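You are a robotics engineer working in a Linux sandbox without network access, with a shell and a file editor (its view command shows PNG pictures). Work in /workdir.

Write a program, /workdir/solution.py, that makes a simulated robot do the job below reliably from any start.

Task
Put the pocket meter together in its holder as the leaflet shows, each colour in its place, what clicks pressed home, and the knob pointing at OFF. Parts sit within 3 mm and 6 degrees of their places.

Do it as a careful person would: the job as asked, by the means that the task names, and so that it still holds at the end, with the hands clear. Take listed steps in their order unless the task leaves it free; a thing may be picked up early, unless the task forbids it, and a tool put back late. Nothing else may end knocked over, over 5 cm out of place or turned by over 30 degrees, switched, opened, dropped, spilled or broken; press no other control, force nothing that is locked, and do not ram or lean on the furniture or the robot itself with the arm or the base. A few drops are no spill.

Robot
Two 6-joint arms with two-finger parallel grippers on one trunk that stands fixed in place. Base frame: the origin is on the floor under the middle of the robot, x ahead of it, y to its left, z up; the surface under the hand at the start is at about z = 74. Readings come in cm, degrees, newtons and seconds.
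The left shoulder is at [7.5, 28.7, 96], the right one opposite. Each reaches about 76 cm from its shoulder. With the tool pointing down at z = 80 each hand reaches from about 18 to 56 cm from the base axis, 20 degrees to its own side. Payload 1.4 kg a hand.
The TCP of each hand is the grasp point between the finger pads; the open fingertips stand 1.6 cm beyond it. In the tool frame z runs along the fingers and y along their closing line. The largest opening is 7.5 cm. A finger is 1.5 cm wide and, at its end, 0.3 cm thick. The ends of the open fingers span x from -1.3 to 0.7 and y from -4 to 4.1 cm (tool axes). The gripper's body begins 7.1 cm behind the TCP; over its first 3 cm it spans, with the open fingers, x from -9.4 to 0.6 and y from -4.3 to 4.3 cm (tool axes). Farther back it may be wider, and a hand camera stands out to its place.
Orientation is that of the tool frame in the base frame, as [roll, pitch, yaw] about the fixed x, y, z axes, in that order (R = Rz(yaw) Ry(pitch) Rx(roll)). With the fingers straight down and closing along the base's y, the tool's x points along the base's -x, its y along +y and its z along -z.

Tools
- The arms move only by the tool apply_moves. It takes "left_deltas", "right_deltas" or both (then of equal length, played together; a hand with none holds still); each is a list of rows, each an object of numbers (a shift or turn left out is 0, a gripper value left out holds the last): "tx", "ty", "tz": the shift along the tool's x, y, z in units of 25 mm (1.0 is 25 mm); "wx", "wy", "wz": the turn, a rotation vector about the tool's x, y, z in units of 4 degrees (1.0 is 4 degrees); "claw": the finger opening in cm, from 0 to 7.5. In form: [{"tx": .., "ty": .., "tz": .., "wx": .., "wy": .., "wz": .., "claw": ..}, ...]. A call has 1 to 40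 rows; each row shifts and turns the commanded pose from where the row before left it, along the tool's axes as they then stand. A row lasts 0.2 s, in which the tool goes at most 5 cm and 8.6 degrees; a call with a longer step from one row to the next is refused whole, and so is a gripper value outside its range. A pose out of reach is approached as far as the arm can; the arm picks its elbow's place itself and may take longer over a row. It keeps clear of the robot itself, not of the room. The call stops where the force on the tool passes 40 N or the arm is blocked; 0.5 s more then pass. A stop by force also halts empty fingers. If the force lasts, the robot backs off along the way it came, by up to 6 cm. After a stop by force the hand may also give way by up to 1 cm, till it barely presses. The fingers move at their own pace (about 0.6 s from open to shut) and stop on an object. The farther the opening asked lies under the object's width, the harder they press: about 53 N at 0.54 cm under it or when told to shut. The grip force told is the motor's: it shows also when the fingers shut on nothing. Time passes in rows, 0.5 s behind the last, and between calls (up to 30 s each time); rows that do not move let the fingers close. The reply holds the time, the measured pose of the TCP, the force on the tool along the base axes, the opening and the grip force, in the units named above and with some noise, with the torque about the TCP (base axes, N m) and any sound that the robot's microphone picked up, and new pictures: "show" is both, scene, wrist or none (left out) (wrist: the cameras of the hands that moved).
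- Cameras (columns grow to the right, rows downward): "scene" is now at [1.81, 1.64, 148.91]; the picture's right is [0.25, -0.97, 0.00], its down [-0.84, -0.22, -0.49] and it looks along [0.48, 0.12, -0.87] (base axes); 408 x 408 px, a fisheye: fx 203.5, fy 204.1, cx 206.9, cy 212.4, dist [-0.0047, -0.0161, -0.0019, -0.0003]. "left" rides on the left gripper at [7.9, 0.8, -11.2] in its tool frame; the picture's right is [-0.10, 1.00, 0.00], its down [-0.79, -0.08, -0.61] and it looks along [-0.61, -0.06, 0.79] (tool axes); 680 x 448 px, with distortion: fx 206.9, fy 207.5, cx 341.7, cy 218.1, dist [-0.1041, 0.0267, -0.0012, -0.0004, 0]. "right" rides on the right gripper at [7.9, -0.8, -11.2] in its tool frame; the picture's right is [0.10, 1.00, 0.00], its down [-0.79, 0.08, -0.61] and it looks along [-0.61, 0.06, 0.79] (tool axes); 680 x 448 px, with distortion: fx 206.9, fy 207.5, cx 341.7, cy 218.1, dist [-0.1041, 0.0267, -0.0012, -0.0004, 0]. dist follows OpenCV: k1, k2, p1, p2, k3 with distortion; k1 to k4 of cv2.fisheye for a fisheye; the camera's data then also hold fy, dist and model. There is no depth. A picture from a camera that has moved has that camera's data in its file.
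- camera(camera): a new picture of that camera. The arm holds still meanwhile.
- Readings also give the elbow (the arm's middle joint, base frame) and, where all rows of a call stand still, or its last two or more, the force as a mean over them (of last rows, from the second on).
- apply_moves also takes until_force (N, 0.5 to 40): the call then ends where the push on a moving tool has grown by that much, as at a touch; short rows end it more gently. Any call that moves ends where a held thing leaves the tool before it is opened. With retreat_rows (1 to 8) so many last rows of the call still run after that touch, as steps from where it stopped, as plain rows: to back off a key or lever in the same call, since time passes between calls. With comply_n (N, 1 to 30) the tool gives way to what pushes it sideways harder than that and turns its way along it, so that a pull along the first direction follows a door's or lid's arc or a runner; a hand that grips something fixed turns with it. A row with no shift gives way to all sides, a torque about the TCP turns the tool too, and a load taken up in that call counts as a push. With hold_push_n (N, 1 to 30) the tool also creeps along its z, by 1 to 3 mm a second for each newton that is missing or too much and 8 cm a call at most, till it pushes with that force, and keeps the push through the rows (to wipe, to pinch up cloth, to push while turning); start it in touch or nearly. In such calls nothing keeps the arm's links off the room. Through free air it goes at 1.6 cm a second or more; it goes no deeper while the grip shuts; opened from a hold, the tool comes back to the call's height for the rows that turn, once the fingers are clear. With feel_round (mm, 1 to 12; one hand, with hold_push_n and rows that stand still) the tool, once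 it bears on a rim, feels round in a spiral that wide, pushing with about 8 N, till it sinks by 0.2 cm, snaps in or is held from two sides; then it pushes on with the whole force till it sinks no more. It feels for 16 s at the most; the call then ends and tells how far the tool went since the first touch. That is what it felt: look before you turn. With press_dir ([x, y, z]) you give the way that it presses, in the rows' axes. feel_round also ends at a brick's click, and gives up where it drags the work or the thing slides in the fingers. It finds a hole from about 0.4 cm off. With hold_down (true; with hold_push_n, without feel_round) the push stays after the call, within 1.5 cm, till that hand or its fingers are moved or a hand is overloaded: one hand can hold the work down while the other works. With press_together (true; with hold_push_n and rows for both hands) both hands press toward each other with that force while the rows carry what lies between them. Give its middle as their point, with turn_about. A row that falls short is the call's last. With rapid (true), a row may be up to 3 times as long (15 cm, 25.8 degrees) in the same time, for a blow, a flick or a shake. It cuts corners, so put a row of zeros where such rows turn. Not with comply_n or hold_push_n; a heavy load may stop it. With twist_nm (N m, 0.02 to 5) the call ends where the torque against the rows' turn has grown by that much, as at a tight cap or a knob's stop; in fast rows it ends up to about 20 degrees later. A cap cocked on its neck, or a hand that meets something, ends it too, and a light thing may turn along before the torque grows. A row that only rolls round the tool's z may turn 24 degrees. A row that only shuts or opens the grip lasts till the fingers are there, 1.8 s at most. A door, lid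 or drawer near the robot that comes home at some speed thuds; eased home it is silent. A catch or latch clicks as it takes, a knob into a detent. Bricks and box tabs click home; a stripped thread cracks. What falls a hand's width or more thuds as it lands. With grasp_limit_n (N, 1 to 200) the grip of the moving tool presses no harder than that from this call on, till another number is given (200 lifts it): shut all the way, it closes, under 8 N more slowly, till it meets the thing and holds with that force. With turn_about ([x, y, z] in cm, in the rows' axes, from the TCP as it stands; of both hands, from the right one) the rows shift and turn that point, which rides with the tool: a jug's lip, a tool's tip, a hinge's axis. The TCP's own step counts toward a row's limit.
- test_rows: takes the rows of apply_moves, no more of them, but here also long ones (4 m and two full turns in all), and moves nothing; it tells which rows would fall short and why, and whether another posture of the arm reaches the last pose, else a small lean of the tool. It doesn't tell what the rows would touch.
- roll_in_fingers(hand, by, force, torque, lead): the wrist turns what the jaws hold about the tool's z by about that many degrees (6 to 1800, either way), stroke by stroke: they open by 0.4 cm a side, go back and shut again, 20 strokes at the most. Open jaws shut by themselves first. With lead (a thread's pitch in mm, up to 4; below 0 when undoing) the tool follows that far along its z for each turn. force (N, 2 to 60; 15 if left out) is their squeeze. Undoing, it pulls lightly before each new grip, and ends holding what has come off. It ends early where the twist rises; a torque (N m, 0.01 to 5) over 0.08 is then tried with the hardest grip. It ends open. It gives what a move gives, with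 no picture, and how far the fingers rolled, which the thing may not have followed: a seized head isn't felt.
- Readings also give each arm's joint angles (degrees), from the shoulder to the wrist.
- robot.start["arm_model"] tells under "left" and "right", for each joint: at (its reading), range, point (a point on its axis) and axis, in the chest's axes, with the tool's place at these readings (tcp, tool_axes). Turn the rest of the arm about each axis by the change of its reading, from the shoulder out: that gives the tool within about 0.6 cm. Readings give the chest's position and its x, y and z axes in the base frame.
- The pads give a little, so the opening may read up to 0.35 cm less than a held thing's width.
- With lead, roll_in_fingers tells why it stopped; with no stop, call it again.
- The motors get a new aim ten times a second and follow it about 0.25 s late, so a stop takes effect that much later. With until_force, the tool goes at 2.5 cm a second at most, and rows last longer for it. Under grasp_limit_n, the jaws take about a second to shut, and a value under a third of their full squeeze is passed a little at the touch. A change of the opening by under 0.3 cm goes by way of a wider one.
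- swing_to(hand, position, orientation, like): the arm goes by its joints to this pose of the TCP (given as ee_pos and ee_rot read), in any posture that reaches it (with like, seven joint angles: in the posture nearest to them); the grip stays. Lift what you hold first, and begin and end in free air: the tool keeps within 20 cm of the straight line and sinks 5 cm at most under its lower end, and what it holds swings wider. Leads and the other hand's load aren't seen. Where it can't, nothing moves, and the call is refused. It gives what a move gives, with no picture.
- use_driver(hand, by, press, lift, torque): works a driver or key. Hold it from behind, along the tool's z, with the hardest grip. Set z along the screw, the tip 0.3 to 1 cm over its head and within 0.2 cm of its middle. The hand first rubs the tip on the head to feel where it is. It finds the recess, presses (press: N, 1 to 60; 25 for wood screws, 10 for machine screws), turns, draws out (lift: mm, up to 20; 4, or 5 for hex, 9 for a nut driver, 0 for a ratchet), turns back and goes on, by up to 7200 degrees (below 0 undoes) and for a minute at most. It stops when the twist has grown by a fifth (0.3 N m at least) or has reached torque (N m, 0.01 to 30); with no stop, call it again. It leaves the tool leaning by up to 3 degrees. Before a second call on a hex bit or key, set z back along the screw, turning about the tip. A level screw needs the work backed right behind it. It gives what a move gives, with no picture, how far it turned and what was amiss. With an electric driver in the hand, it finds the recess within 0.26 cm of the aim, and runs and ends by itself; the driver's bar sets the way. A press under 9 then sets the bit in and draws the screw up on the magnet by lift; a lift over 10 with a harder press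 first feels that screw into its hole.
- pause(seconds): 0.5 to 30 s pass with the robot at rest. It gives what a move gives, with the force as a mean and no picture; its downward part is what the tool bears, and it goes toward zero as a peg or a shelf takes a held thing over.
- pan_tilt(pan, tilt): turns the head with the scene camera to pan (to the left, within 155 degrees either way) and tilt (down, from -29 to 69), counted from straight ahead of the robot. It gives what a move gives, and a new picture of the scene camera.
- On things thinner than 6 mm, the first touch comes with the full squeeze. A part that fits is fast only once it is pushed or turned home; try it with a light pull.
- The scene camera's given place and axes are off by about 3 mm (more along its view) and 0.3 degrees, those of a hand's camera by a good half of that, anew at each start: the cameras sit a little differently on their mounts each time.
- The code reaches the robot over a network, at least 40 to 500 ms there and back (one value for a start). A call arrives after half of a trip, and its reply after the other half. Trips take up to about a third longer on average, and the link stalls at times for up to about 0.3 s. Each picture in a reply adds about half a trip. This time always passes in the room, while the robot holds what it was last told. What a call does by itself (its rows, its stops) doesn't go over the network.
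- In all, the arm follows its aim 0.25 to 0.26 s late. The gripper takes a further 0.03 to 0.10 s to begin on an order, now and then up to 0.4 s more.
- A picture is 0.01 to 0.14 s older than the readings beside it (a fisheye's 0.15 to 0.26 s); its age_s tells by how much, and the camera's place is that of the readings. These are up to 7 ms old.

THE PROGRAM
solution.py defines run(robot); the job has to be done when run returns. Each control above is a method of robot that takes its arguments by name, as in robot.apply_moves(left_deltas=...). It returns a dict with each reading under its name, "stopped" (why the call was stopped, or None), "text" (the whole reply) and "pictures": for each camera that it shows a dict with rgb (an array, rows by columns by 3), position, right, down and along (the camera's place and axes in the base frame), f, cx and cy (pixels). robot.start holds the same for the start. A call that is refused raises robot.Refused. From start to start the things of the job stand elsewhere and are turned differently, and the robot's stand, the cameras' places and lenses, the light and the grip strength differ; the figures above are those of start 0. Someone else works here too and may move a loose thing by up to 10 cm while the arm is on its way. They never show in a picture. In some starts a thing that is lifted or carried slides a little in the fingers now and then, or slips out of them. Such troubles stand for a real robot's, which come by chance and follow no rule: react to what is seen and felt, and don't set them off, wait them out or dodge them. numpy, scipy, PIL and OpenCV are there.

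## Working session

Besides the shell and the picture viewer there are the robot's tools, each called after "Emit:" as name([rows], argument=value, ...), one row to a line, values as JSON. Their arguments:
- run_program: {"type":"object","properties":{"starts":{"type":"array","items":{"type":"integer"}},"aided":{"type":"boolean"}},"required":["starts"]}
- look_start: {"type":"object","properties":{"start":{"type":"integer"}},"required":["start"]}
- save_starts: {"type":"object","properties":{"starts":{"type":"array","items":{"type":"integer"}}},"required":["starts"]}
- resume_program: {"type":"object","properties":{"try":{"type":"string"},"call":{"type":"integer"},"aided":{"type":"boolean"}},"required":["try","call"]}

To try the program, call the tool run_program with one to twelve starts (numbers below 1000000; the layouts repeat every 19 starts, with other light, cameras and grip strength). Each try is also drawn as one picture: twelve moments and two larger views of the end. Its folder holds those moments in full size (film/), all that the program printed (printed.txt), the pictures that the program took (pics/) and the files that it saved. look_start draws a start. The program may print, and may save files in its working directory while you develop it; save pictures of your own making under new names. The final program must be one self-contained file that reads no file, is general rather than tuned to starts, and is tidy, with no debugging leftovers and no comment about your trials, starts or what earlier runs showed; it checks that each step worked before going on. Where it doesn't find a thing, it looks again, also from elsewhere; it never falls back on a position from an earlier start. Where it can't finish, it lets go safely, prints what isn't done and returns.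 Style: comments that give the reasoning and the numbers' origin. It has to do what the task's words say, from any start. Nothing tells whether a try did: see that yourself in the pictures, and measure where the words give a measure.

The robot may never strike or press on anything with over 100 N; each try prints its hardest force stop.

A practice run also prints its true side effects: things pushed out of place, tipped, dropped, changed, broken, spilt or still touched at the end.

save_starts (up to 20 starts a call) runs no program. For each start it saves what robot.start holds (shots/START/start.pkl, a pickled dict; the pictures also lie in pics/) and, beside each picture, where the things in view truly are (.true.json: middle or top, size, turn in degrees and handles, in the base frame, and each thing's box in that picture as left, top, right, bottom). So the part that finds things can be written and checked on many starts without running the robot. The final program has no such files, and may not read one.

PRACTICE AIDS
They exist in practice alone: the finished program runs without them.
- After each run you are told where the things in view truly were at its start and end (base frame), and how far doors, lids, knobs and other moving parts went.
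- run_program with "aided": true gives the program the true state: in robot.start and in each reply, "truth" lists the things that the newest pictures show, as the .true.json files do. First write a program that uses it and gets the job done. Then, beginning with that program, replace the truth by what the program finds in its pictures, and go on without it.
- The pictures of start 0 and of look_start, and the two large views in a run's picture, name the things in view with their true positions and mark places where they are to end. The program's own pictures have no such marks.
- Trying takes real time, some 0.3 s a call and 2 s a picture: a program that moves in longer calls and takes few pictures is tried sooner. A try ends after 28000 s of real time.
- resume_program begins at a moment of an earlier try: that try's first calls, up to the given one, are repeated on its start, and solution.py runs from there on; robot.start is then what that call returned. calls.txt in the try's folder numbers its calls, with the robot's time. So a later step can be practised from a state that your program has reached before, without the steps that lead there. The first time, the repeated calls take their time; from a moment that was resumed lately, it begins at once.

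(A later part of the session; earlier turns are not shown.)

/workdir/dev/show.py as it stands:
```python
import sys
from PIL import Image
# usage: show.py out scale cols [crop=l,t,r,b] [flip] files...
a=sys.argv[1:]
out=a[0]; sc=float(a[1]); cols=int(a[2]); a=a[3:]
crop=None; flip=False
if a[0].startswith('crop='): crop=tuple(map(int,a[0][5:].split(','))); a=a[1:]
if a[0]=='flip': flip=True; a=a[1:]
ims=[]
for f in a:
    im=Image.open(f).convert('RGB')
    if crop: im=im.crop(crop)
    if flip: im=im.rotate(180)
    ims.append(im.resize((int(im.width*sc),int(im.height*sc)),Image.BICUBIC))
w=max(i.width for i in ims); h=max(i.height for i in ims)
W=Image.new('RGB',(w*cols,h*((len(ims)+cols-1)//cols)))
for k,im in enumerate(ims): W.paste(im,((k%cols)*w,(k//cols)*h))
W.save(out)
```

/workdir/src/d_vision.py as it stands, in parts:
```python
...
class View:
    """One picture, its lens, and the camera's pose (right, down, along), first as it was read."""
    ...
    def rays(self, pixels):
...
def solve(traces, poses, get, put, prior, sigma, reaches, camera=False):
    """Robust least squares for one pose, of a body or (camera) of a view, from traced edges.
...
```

View /tmp/a.png

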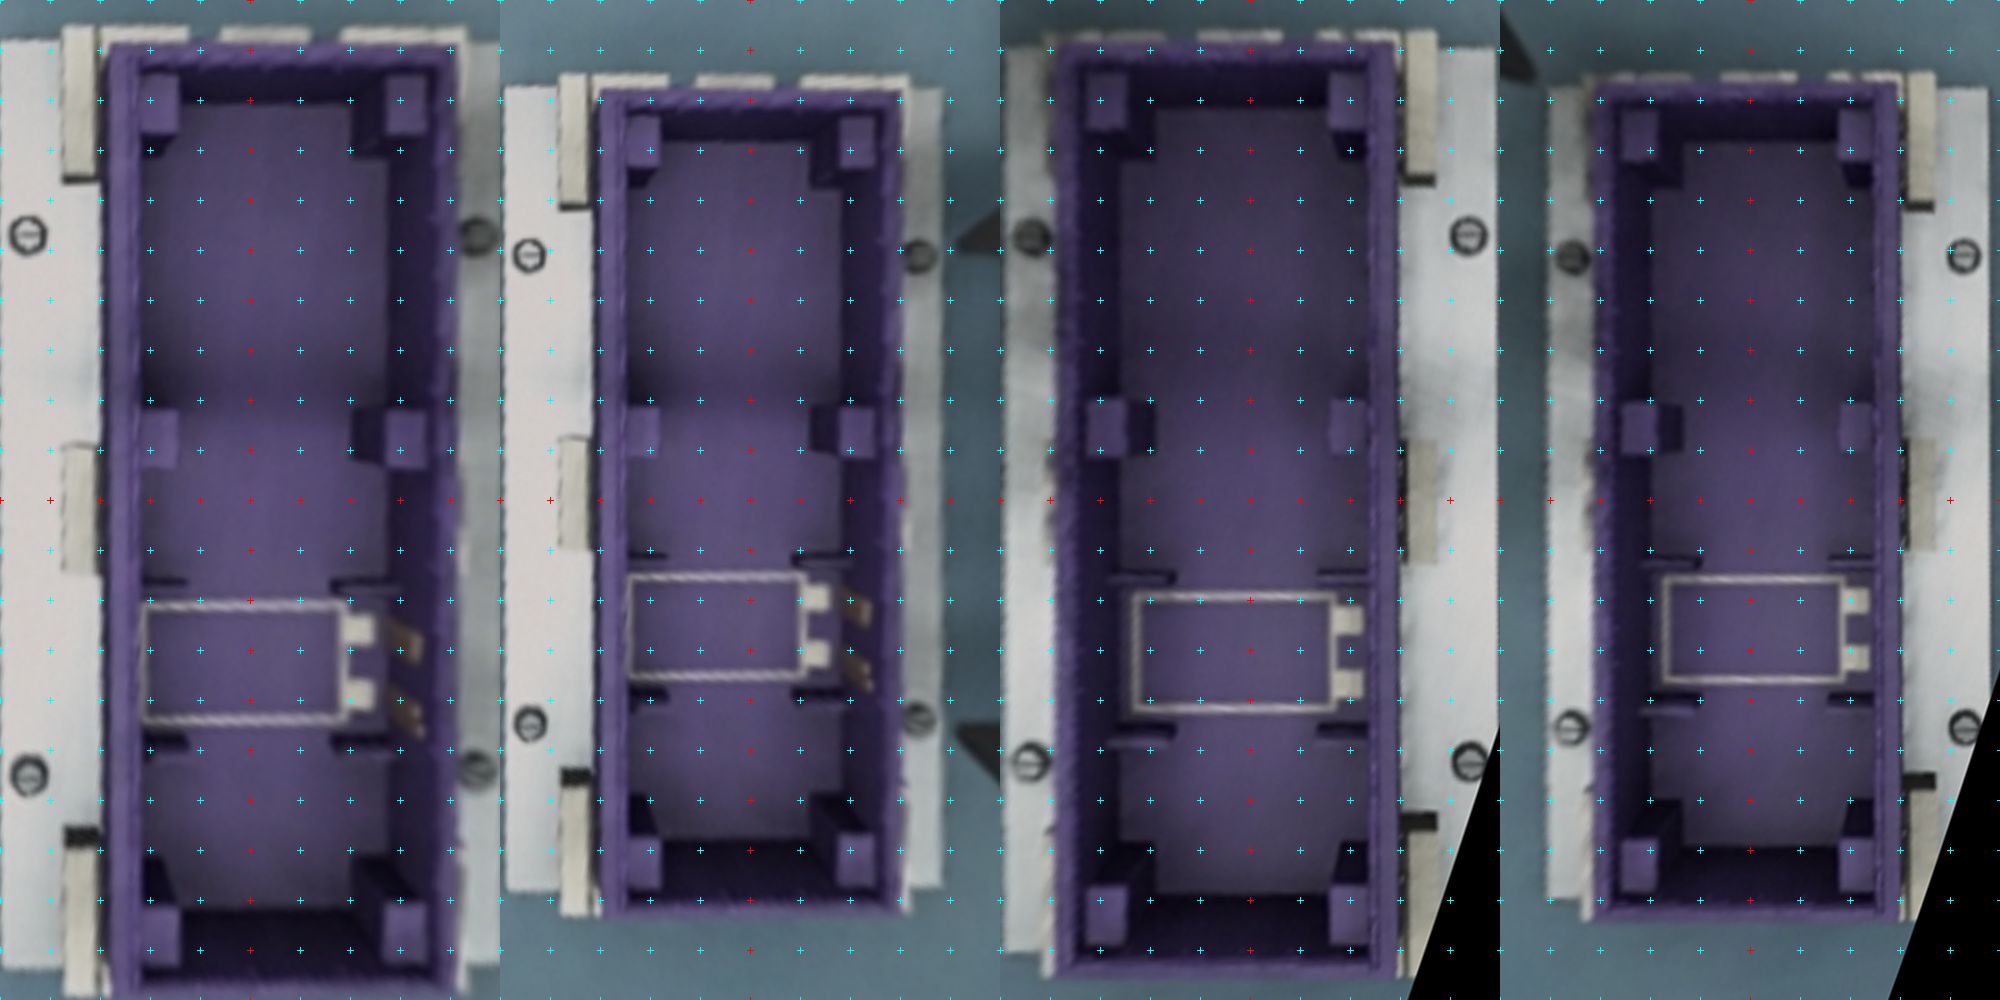

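View /tmp/b.png

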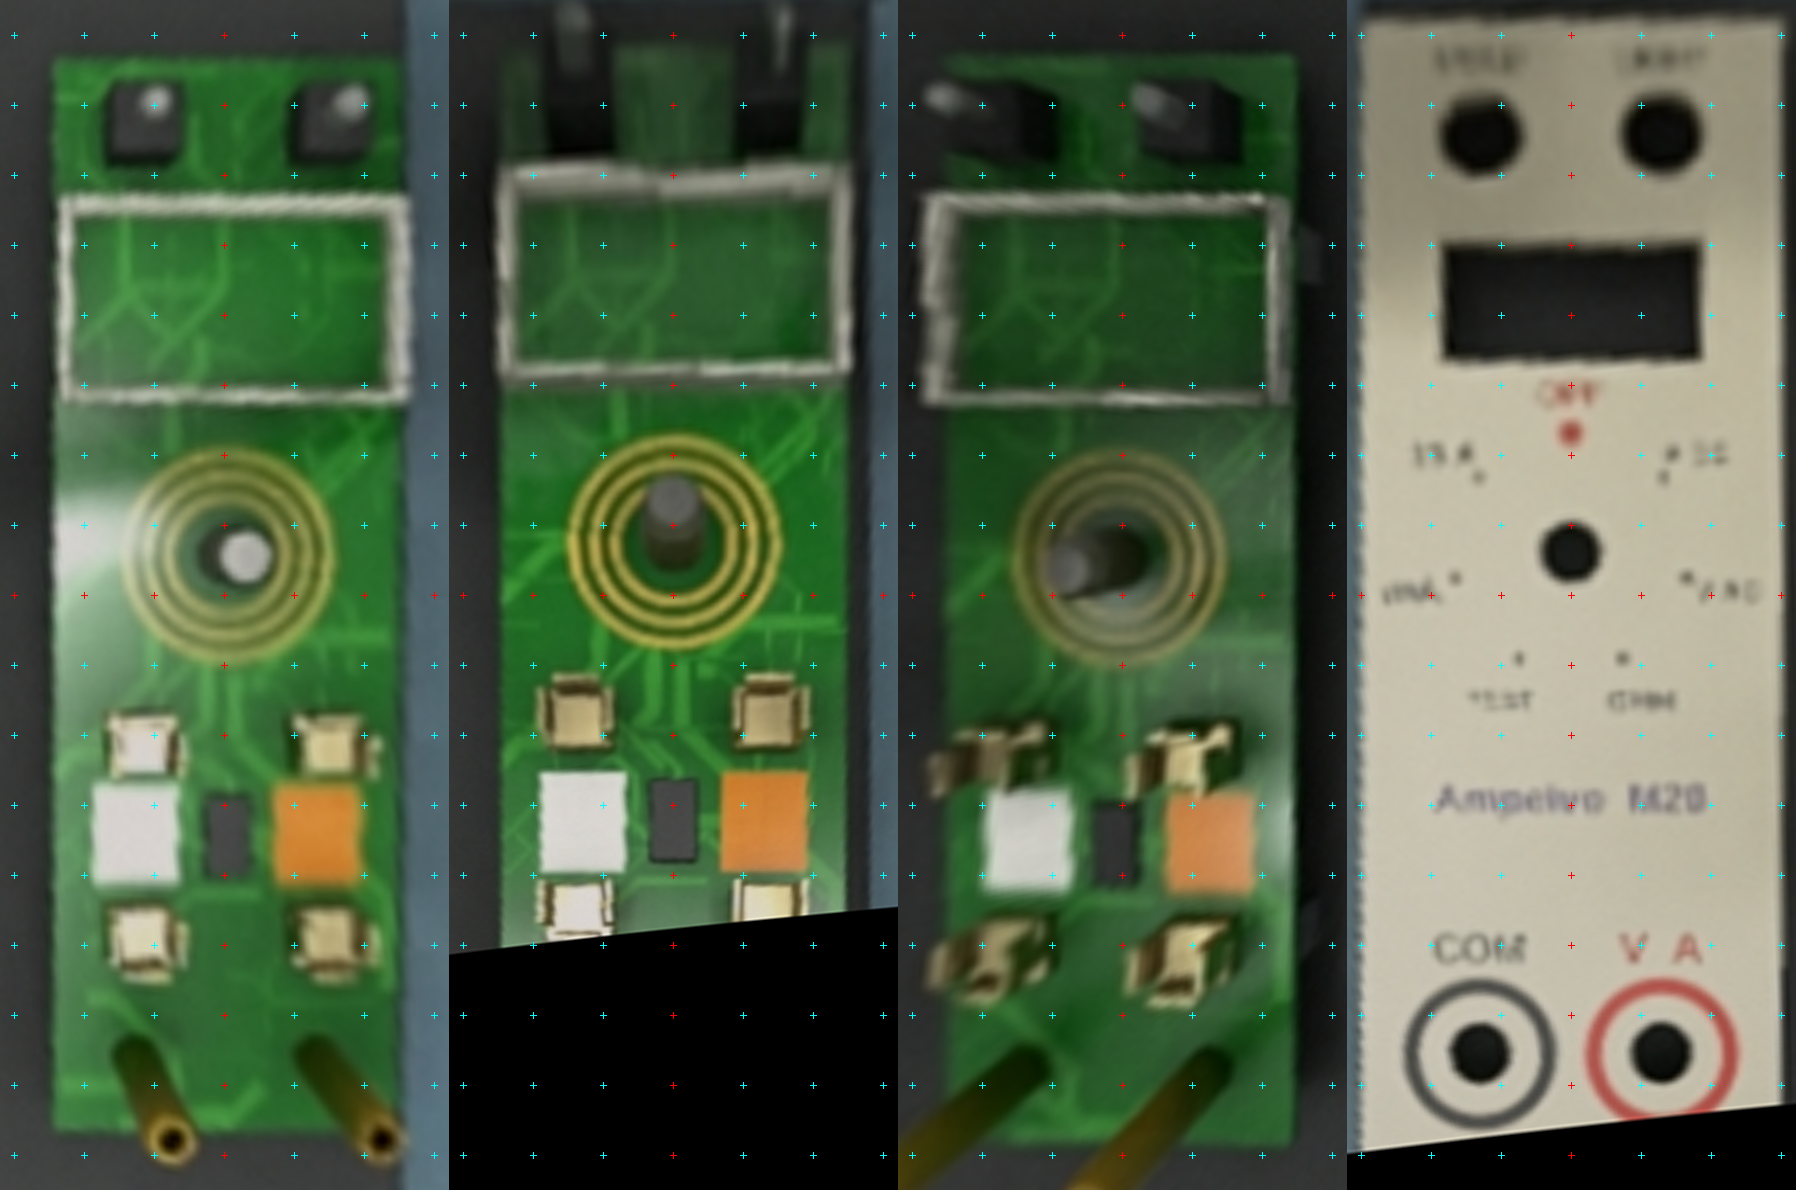

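```bash
cd /workdir/dev; P=../runs/006_start6/pics; ls $P/*.png | xargs -n1 basename | tail -13 | tr '\n' ' '; F=($(ls $P/*_left.png | tail -9)); python3 show.py /tmp/b.png 3 2 crop=180,150,500,350 flip ${F[0]} ${F[4]} ${F[6]} ${F[8]};  python3 show.py /tmp/a.png 1 3 flip $(ls $P/*_right.png | tail -3)
```

```text
063_left.png 067_left.png 068_left.png 069_left.png 071_left.png 072_left.png 073_left.png 075_left.png 076_left.png 077_left.png 081_right.png 083_right.png 084_right.png 
```

View /tmp/a.png

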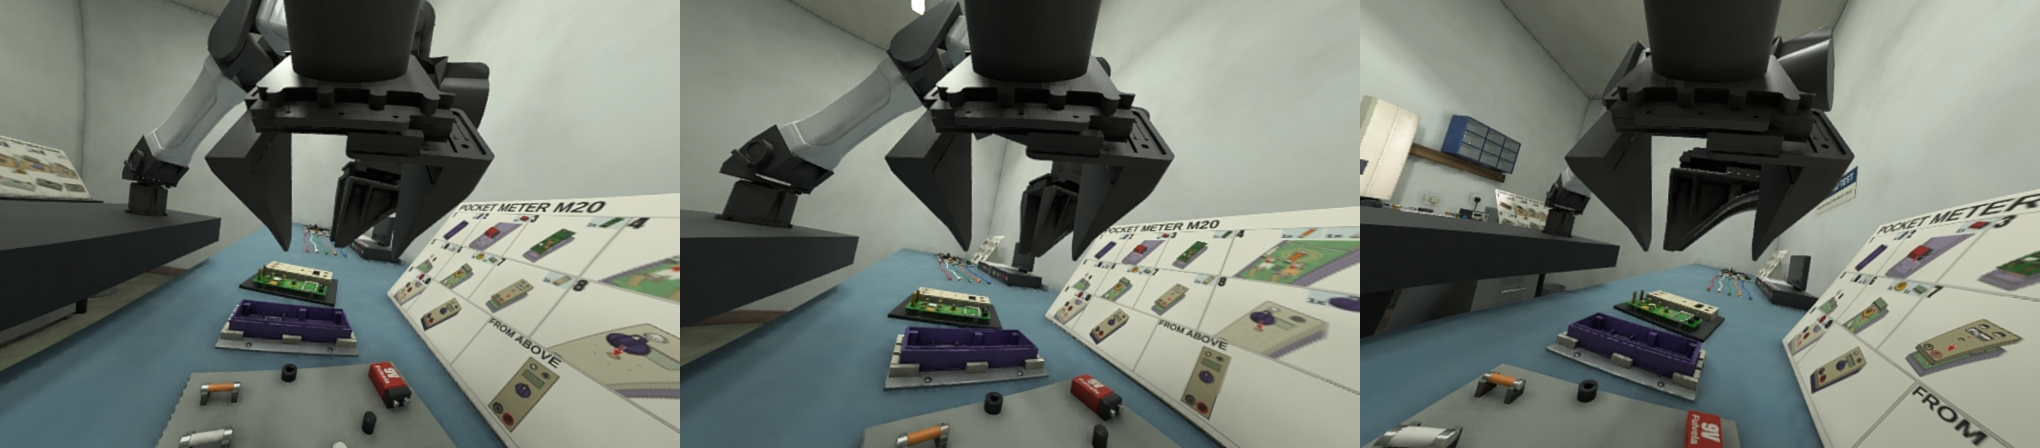

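View /tmp/b.png

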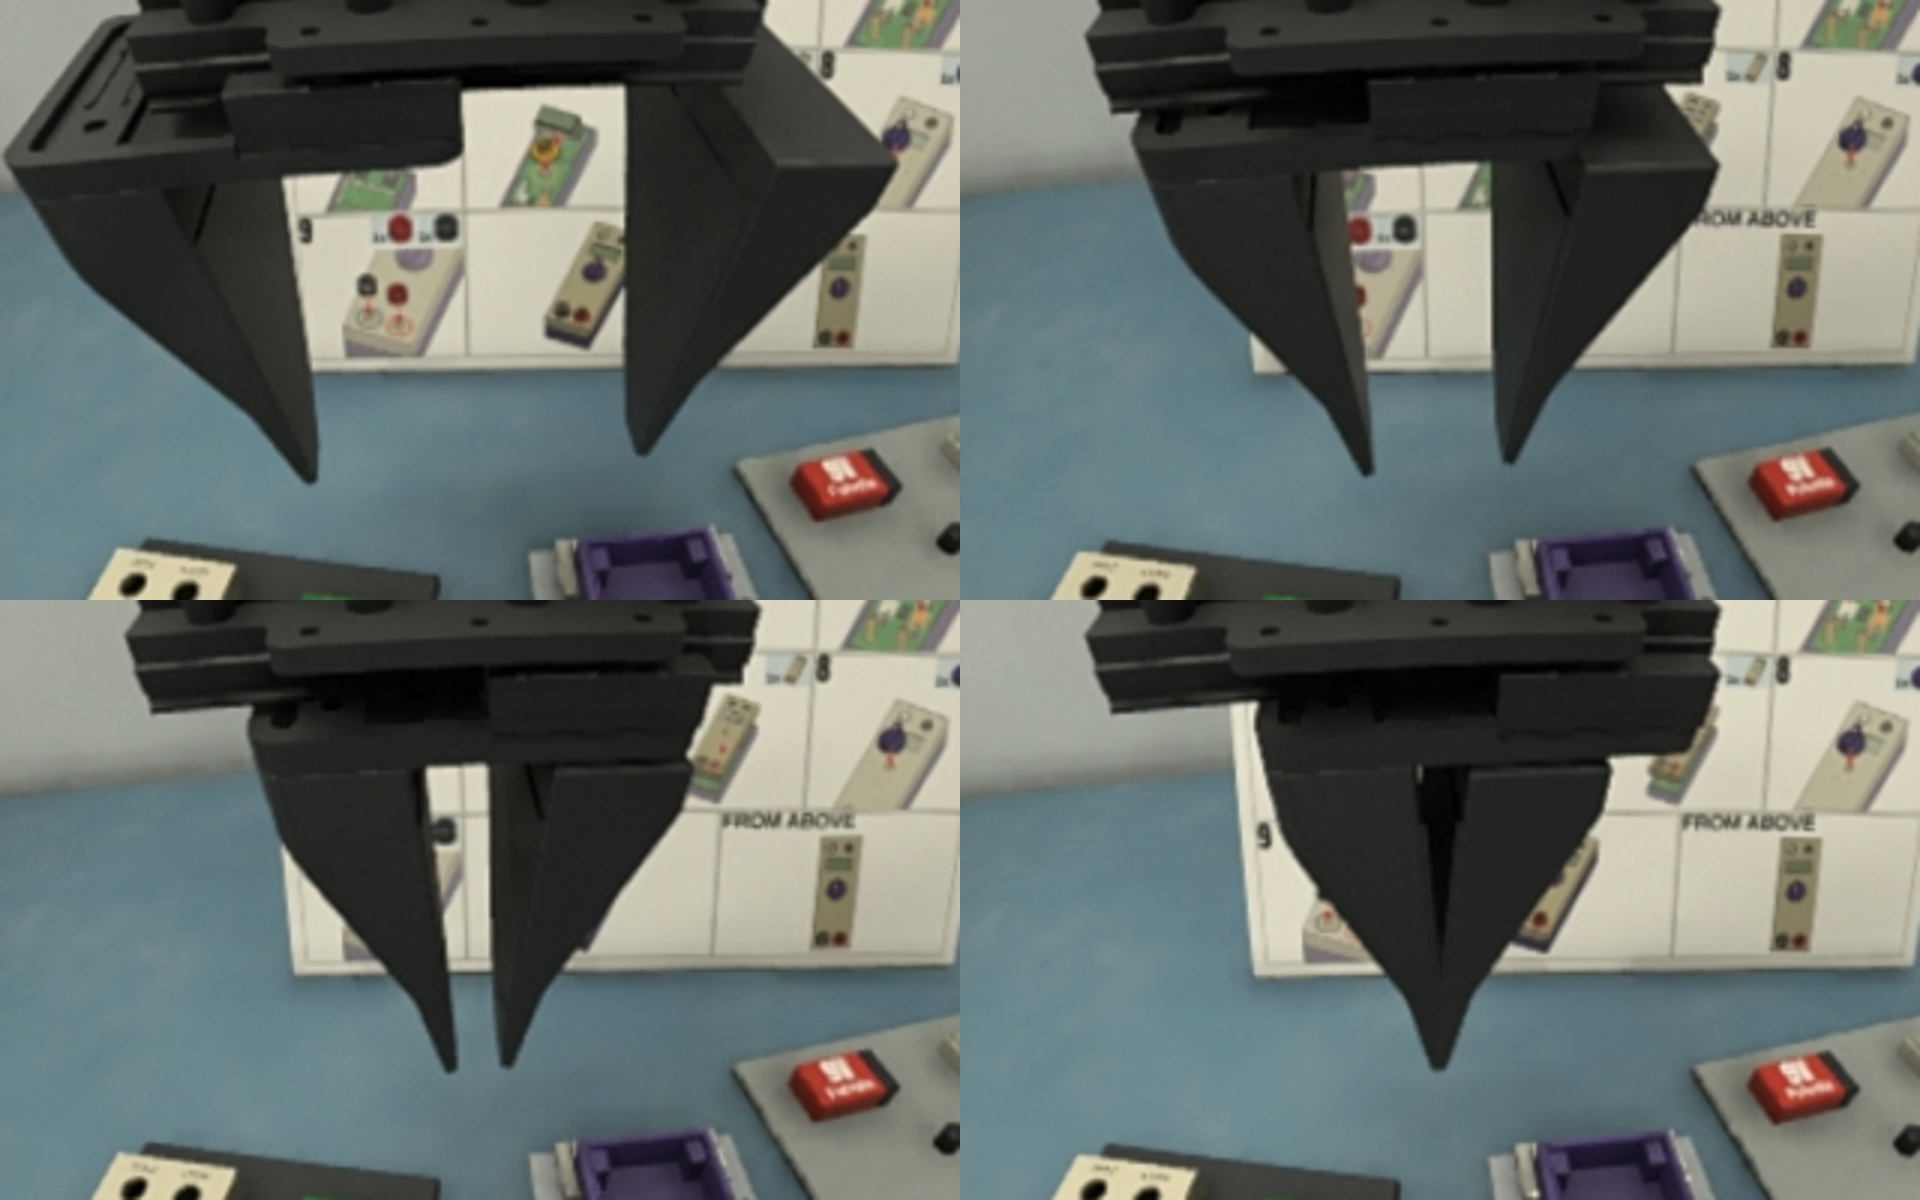

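```bash
cd /workdir/dev; cat > /tmp/t3.py <<'E'
import sys; sys.path.insert(0,'/workdir/dev')
from lib import *
L=pickle.load(open('../runs/006_start6/log.pkl','rb'))
C=[e for e in L if e['tag']=='claw']
def tool(r,side):
    T=np.eye(4); T[:3,:3]=Rotation.from_euler('xyz',r[side+'_ee_rot'],degrees=True).as_matrix(); T[:3,3]=r[side+'_ee_pos']; return T
def V(e):
    v=View(e['r']['pictures']['left']); v.T=inv(tool(e['r'],'left'))@v.T; return v
print(V(C[0]).T, V(C[3]).T)
def px(p): return (499.33-p[0]/3,349.33-p[1]/3)
v=V(C[0])
for y,pts in ((-3.755,[(640,455),(629,430),(626,300),(626,200),(626,90),(750,200),(700,310)]),(3.755,[(316,482),(318,455),(298,300),(282,178),(195,245)])):
    for p in pts:
        d=v.rays([px(p)])[0]; o=v.T[:3,3]; print(p,o+d*(y-o[1])/d[1])
def tri(obs):
    A=np.zeros((3,3));b=np.zeros(3)
    for i,sg,p in obs:
        v=V(C[i]); w=C[i]['r']['left_gripper_width']; d=v.rays([px(p)])[0]; o=v.T[:3,3]-[0,sg*w/2,0]
        d=d*[1,sg,1]; o=o*[1,sg,1]
        M=np.eye(3)-np.outer(d,d); A+=M;b+=M@o
    return np.linalg.solve(A,b)
print('tip',tri([(0,-1,(643,455)),(4,-1,(1510-960,463)),(6,-1,(507,1067-600))]),tri([(0,1,(312,483)),(4,1,(1368-960,475)),(6,1,(451,1072-600))]))
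print('knee',tri([(0,-1,(695,383)),(4,-1,(1550-960,390)),(8,-1,(1473-960,993-600))]),tri([(0,1,(245,415)),(4,1,(1325-960,405)),(8,1,(1405-960,997-600))]))
print('knee2',tri([(0,-1,(880,200)),(4,-1,(1708-960,207)),(8,-1,(1602-960,815-600))]),tri([(0,1,(75,280)),(4,1,(1185-960,257)),(8,1,(1285-960,840-600))]))
print('top',tri([(0,-1,(897,165)),(4,-1,(1718-960,165)),(8,-1,(1611-960,765-600))]),tri([(0,1,(5,155)),(4,1,(1132-960,135)),(8,1,(1256-960,730-600))]))
print('inner top',tri([(0,-1,(778,165)),(4,-1,(1587-960,167)),(8,-1,(1468-960,770-600))]))
print('notch',tri([(0,-1,(750,200)),(4,-1,(1571-960,215)),(8,-1,(1462-960,820-600))]),tri([(0,1,(195,245)),(4,1,(1309-960,232)),(8,1,(1421-960,820-600))]))
print('rail',tri([(0,1,(462,155)),(4,1,(1597-960,130)),(8,1,(1695-960,745-600))]))
# side view
e=[e for e in L if e['tag']=='fingers'][2]
v=View(e['r']['pictures']['right'])
Image.fromarray(v.rgb.astype(np.uint8)[::-1,::-1][130:270,290:420]).resize((780,840),Image.BICUBIC).save('/tmp/a.png')
E
python3 /tmp/t3.py
```

```text
[[ -0.098  -0.788  -0.608   8.081]
 [  0.995  -0.077  -0.061   0.741]
 [  0.001  -0.611   0.792 -11.203]
 [  0.      0.      0.      1.   ]] [[ -0.098  -0.787  -0.609   8.069]
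 [  0.995  -0.076  -0.061   0.737]
 [  0.002  -0.612   0.791 -11.213]
 [  0.      0.      0.      1.   ]]
(640, 455) [ 1.078 -3.755  0.653]
(629, 430) [ 0.244 -3.755  0.869]
(626, 300) [-1.8   -3.755 -1.389]
(626, 200) [-3.107 -3.755 -3.172]
(626, 90) [-4.408 -3.755 -5.045]
(750, 200) [ 1.332 -3.755 -6.283]
(700, 310) [ 1.157 -3.755 -3.989]
(316, 482) [0.396 3.755 1.78 ]
(318, 455) [-0.396  3.755  1.825]
(298, 300) [-2.708  3.755 -1.231]
(282, 178) [-4.204  3.755 -3.514]
(195, 245) [ 1.338  3.755 -6.094]
tip [0.683 0.326 1.294] [ 0.672 -0.016  1.314]
knee [ 0.735  0.804 -1.503] [ 0.977  0.561 -1.897]
knee2 [ 1.069  2.372 -5.981] [ 0.8    2.146 -5.437]
top [ 0.929  2.397 -6.586] [ 0.586  2.27  -7.229]
inner top [ 1.038  0.442 -6.681]
notch [ 0.82   0.421 -5.815] [ 0.847  0.221 -5.771]
rail [ 0.779 -3.611 -6.895]
```

View /tmp/a.png

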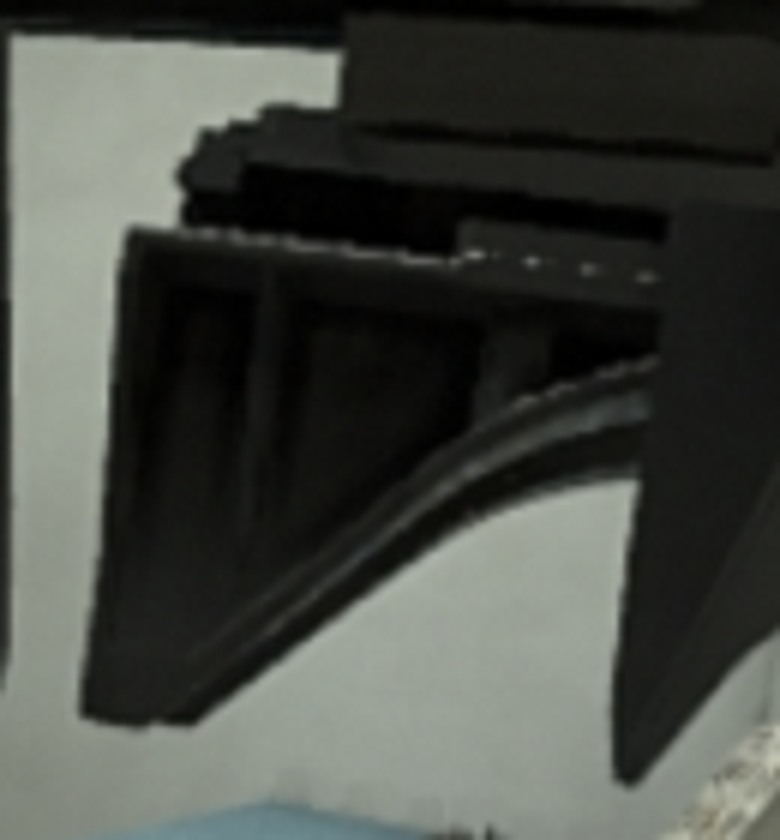

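```bash
cd /workdir; ls; ls dev src runs; cat dev/base.py; cat dev/lib.py
```

```text
dev
pics
runs
shots
solution.py
src
start0
dev:
base.py
e1.py
e2.py
e3.py
e4.py
lib.py
poses004.pkl
show.py

runs:
002_start7
003_start7
004_start3
005_start7
006_start6

src:
a_head.py
b_solids.py
c_models.py
d_vision.py
import numpy as np, cv2, pickle, time
from scipy.spatial.transform import Rotation as Rot

def rpy(r): return Rot.from_euler('xyz', r, degrees=True).as_matrix()
def rz(a): return Rot.from_euler('z', a, degrees=True).as_matrix()
def ry(a): return Rot.from_euler('y', a, degrees=True).as_matrix()
def rx(a): return Rot.from_euler('x', a, degrees=True).as_matrix()
DOWN = np.diag([-1., 1., -1.])
def rv(R): return np.degrees(Rot.from_matrix(R).as_rotvec())
def vr(v): return Rot.from_rotvec(np.radians(v)).as_matrix()

def unproject(pic, uv):
    uv = np.asarray(uv, float).reshape(-1, 1, 2)
    K = np.array([[pic['f'], 0, pic['cx']], [0, pic['fy'], pic['cy']], [0, 0, 1]])
    if pic['model'] == 'fisheye':
        n = cv2.fisheye.undistortPoints(uv, K, np.asarray(pic['dist'], float))
    else:
        n = cv2.undistortPointsIter(uv, K, np.asarray(pic['dist'], float), None, None, (3, 40, 1e-9))
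    n = n.reshape(-1, 2)
    A = np.array([pic['right'], pic['down'], pic['along']])
    return np.c_[n, np.ones(len(n))] @ A
def onplane(pic, uv, z):
    d = unproject(pic, uv); p = np.asarray(pic['position'])
    return p + d * ((z - p[2]) / d[:, 2])[:, None]


CANON = np.array([[0, 0, 1.], [0, 1, 0], [-1, 0, 0]])
LIM = np.array([[-148, 173], [-88, 118], [2, 175], [-88, 88], [2, 178], [-118, 118.]])
FORE, BEND = np.hypot(24.5, 6.0), np.degrees(np.arctan2(6.0, 24.5))
WRIST = np.array([4.4, 0, 16.63])
def fk(side, q):
    sg = 1 if side == 'left' else -1
    th = q[1] + q[2] - 90 + q[3]
    a, b, t = np.radians([q[1], q[1] + q[2] - BEND, th])
    r = 2 + 26.4 * np.sin(a) + FORE * np.sin(b) + 7.4 * np.cos(t)
    z = 96 + 26.4 * np.cos(a) + FORE * np.cos(b) - 7.4 * np.sin(t)
    Z = rz(-sg * q[0])
    R = Z @ Rot.from_euler('YZX', [th, sg * (q[4] - 90), -sg * q[5]], degrees=True).as_matrix() @ CANON
    return np.array([6, 30 * sg, 0]) + Z @ [r, 0, z] + R @ WRIST, R
def ik(side, p, R):
    sg = 1 if side == 'left' else -1
    W = p - R @ WRIST - [6, 30 * sg, 96]
    phi = np.degrees(np.arctan2(W[1], W[0]))
    M = rz(-phi) @ R @ CANON.T
    th = np.degrees(np.arctan2(-M[2, 0], M[0, 0])); psi = np.degrees(np.arcsin(M[1, 0])); chi = np.degrees(np.arctan2(-M[1, 2], M[1, 1]))
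    r = np.hypot(W[0], W[1]) - 2 - 7.4 * np.cos(np.radians(th)); z = W[2] + 7.4 * np.sin(np.radians(th))
    c = (r * r + z * z - 26.4 ** 2 - FORE ** 2) / (2 * 26.4 * FORE)
    if abs(c) >= 1: return None
    e = np.arccos(c)
    q2 = np.degrees(np.arctan2(r, z) - np.arctan2(FORE * np.sin(e), 26.4 + FORE * np.cos(e)))
    q3 = np.degrees(e) + BEND
    return np.array([-sg * phi, q2, q3, th + 90 - q2 - q3, 90 + sg * psi, -sg * chi])
def reachable(side, p, R, m=3):
    q = ik(side, np.array(p, float), R)
    return q is not None and q[2] > 28 and np.all(q > LIM[:, 0] + m) and np.all(q < LIM[:, 1] - m)
def hand(yaw, lean=0): return rz(yaw) @ ry(-lean) @ DOWN

LOG = []
class Arm:
    def __init__(s, robot, side):
        s.robot, s.side = robot, side
        s.r = robot.start
        s.p, s.R = s.pose()
        s.claw = 7.5
    def pose(s): return np.array(s.r[s.side + '_ee_pos']), rpy(s.r[s.side + '_ee_rot'])
    def q(s): return np.array(s.r[s.side + '_joint angles'])[[0, 1, 3, 4, 5, 6]]
    def rows(s, p, R, step=3.0, turn=6.0):
        n = int(max(1, np.ceil(np.linalg.norm(p - s.p) / step), np.ceil(np.linalg.norm(rv(s.R.T @ R)) / turn)))
        w = rv(s.R.T @ R) / n; d = (p - s.p) / n
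        out = []; Rc = s.R
        for i in range(n):
            t = Rc.T @ d / 2.5
            out.append(dict(tx=t[0], ty=t[1], tz=t[2], wx=w[0] / 4, wy=w[1] / 4, wz=w[2] / 4))
            Rc = Rc @ vr(w)
        return [{k: float(v) for k, v in r.items()} for r in out]
    def go(s, p, R=None, claw=None, step=3.0, turn=6.0, still=0, tag='', **kw):
        p = np.array(p, float); R = s.R if R is None else R
        if not reachable(s.side, p, R, 0): print('UNREACHABLE', tag, p); return None
        rows = s.rows(p, R, step, turn) + [dict(tx=0.)] * still
        if claw is not None: rows[0] = dict(rows[0], claw=claw); s.claw = claw
        while rows:
            s.r = s.robot.apply_moves(**{s.side + '_deltas': rows[:40]}, **kw)
            rows = rows[40:]
            if s.r['stopped']: break
        s.p, s.R = p, R
        LOG.append(dict(side=s.side, p=p, R=R, tag=tag, r=s.r))
        return s.r
    def report(s, tag=''):
        p, R = s.pose()
        print(tag, s.side, 't', s.r['t'], 'cmd', s.p.round(2), 'err', (p - s.p).round(2), 'dq', (ik(s.side, s.p, s.R) - ik(s.side, p, R)).round(2), 'F', s.r[s.side + '_contact_force'], 'w', s.r[s.side + '_gripper_width'], s.r[s.side + '_grip_force'], s.r['stopped'] or '')
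def save_log(): pickle.dump(LOG, open('log.pkl', 'wb'))
np.set_printoptions(suppress=True, linewidth=200)
import glob, pickle, json, sys
for f in sorted(glob.glob('/workdir/src/[a-z]_*.py')): exec(compile(open(f).read(), f, 'exec'))
np.set_printoptions(suppress=True, linewidth=200, precision=3)
from PIL import Image, ImageDraw
def loadpic(path):
    p = json.load(open(path[:-4] + '.json')); p['rgb'] = np.array(Image.open(path).convert('RGB')); return p
def render(view, bodies, crop=None, ss=1):
    h, w = view.rgb.shape[:2]; l, t, r, b = crop or (0, 0, w, h)
    u, v = np.meshgrid(l + (np.arange((r - l) * ss) + .5) / ss - .5, t + (np.arange((b - t) * ss) + .5) / ss - .5)
    c = cast(bodies, view.T[:3, 3], view.rays(np.stack([u, v], -1)))[1]
    return np.nan_to_num(c).reshape(*u.shape, 3).clip(0, 255).astype(np.uint8)
def overlay(view, bodies, indices, crop=None, sc=3, spacing=2.5):
    h, w = view.rgb.shape[:2]; l, t, r, b = crop or (0, 0, w, h)
    im = cv2.warpAffine(view.rgb.astype(np.uint8), np.array([[sc, 0, (.5 - l) * sc - .5], [0, sc, (.5 - t) * sc - .5]]), ((r - l) * sc, (b - t) * sc), flags=cv2.INTER_CUBIC)
    for i in indices:
        tr = Trace(view, bodies, i, spacing); tr.measure(bodies[i][1], 2); m = tr.misses(bodies[i][1])
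        for p, wt, mm in zip(tr.pixels, tr.weight, m):
            q = ((p - [l, t] + .5) * sc - .5) * 16
            cv2.circle(im, (int(q[0]), int(q[1])), 14, (0, 255, 0) if wt > .3 and abs(mm) < .6 else (255, 255, 0) if wt > .3 else (255, 0, 0), -1, cv2.LINE_AA, 4)
    return im[::-1, ::-1] if not view.fisheye else im
def sheet(ims, cols, path='/tmp/a.png', labels=None):
    w = max(i.shape[1] for i in ims); h = max(i.shape[0] for i in ims)
    W = Image.new('RGB', (w * cols, h * ((len(ims) + cols - 1) // cols)))
    for k, im in enumerate(ims):
        W.paste(Image.fromarray(np.ascontiguousarray(im)), ((k % cols) * w, (k // cols) * h))
        if labels: ImageDraw.Draw(W).text(((k % cols) * w + 3, (k // cols) * h + 3), str(labels[k]), fill='yellow')
    W.save(path)
def ortho(view, T, xr, yr, z, ppc=60, grid=True):
    """top view of plane z in frame T: X up, Y left"""
    xs = np.arange(xr[1], xr[0], -1 / ppc); ys = np.arange(yr[1], yr[0], -1 / ppc)
    Y, X = np.meshgrid(ys, xs)
    px = view.project(apply(T, np.stack([X, Y, np.full_like(X, z)], -1)))
    im = cv2.remap(view.rgb, px.astype(np.float32), None, cv2.INTER_CUBIC).clip(0, 255).astype(np.uint8)
    if grid:
        for x in range(int(np.ceil(xr[0])), int(xr[1]) + 1):
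            for y in range(int(np.ceil(yr[0])), int(yr[1]) + 1):
                cv2.drawMarker(im, (int(round((yr[1] - y) * ppc)), int(round((xr[1] - x) * ppc))), (0, 255, 255) if x and y else (255, 0, 0), cv2.MARKER_CROSS, 7)
    return im
```

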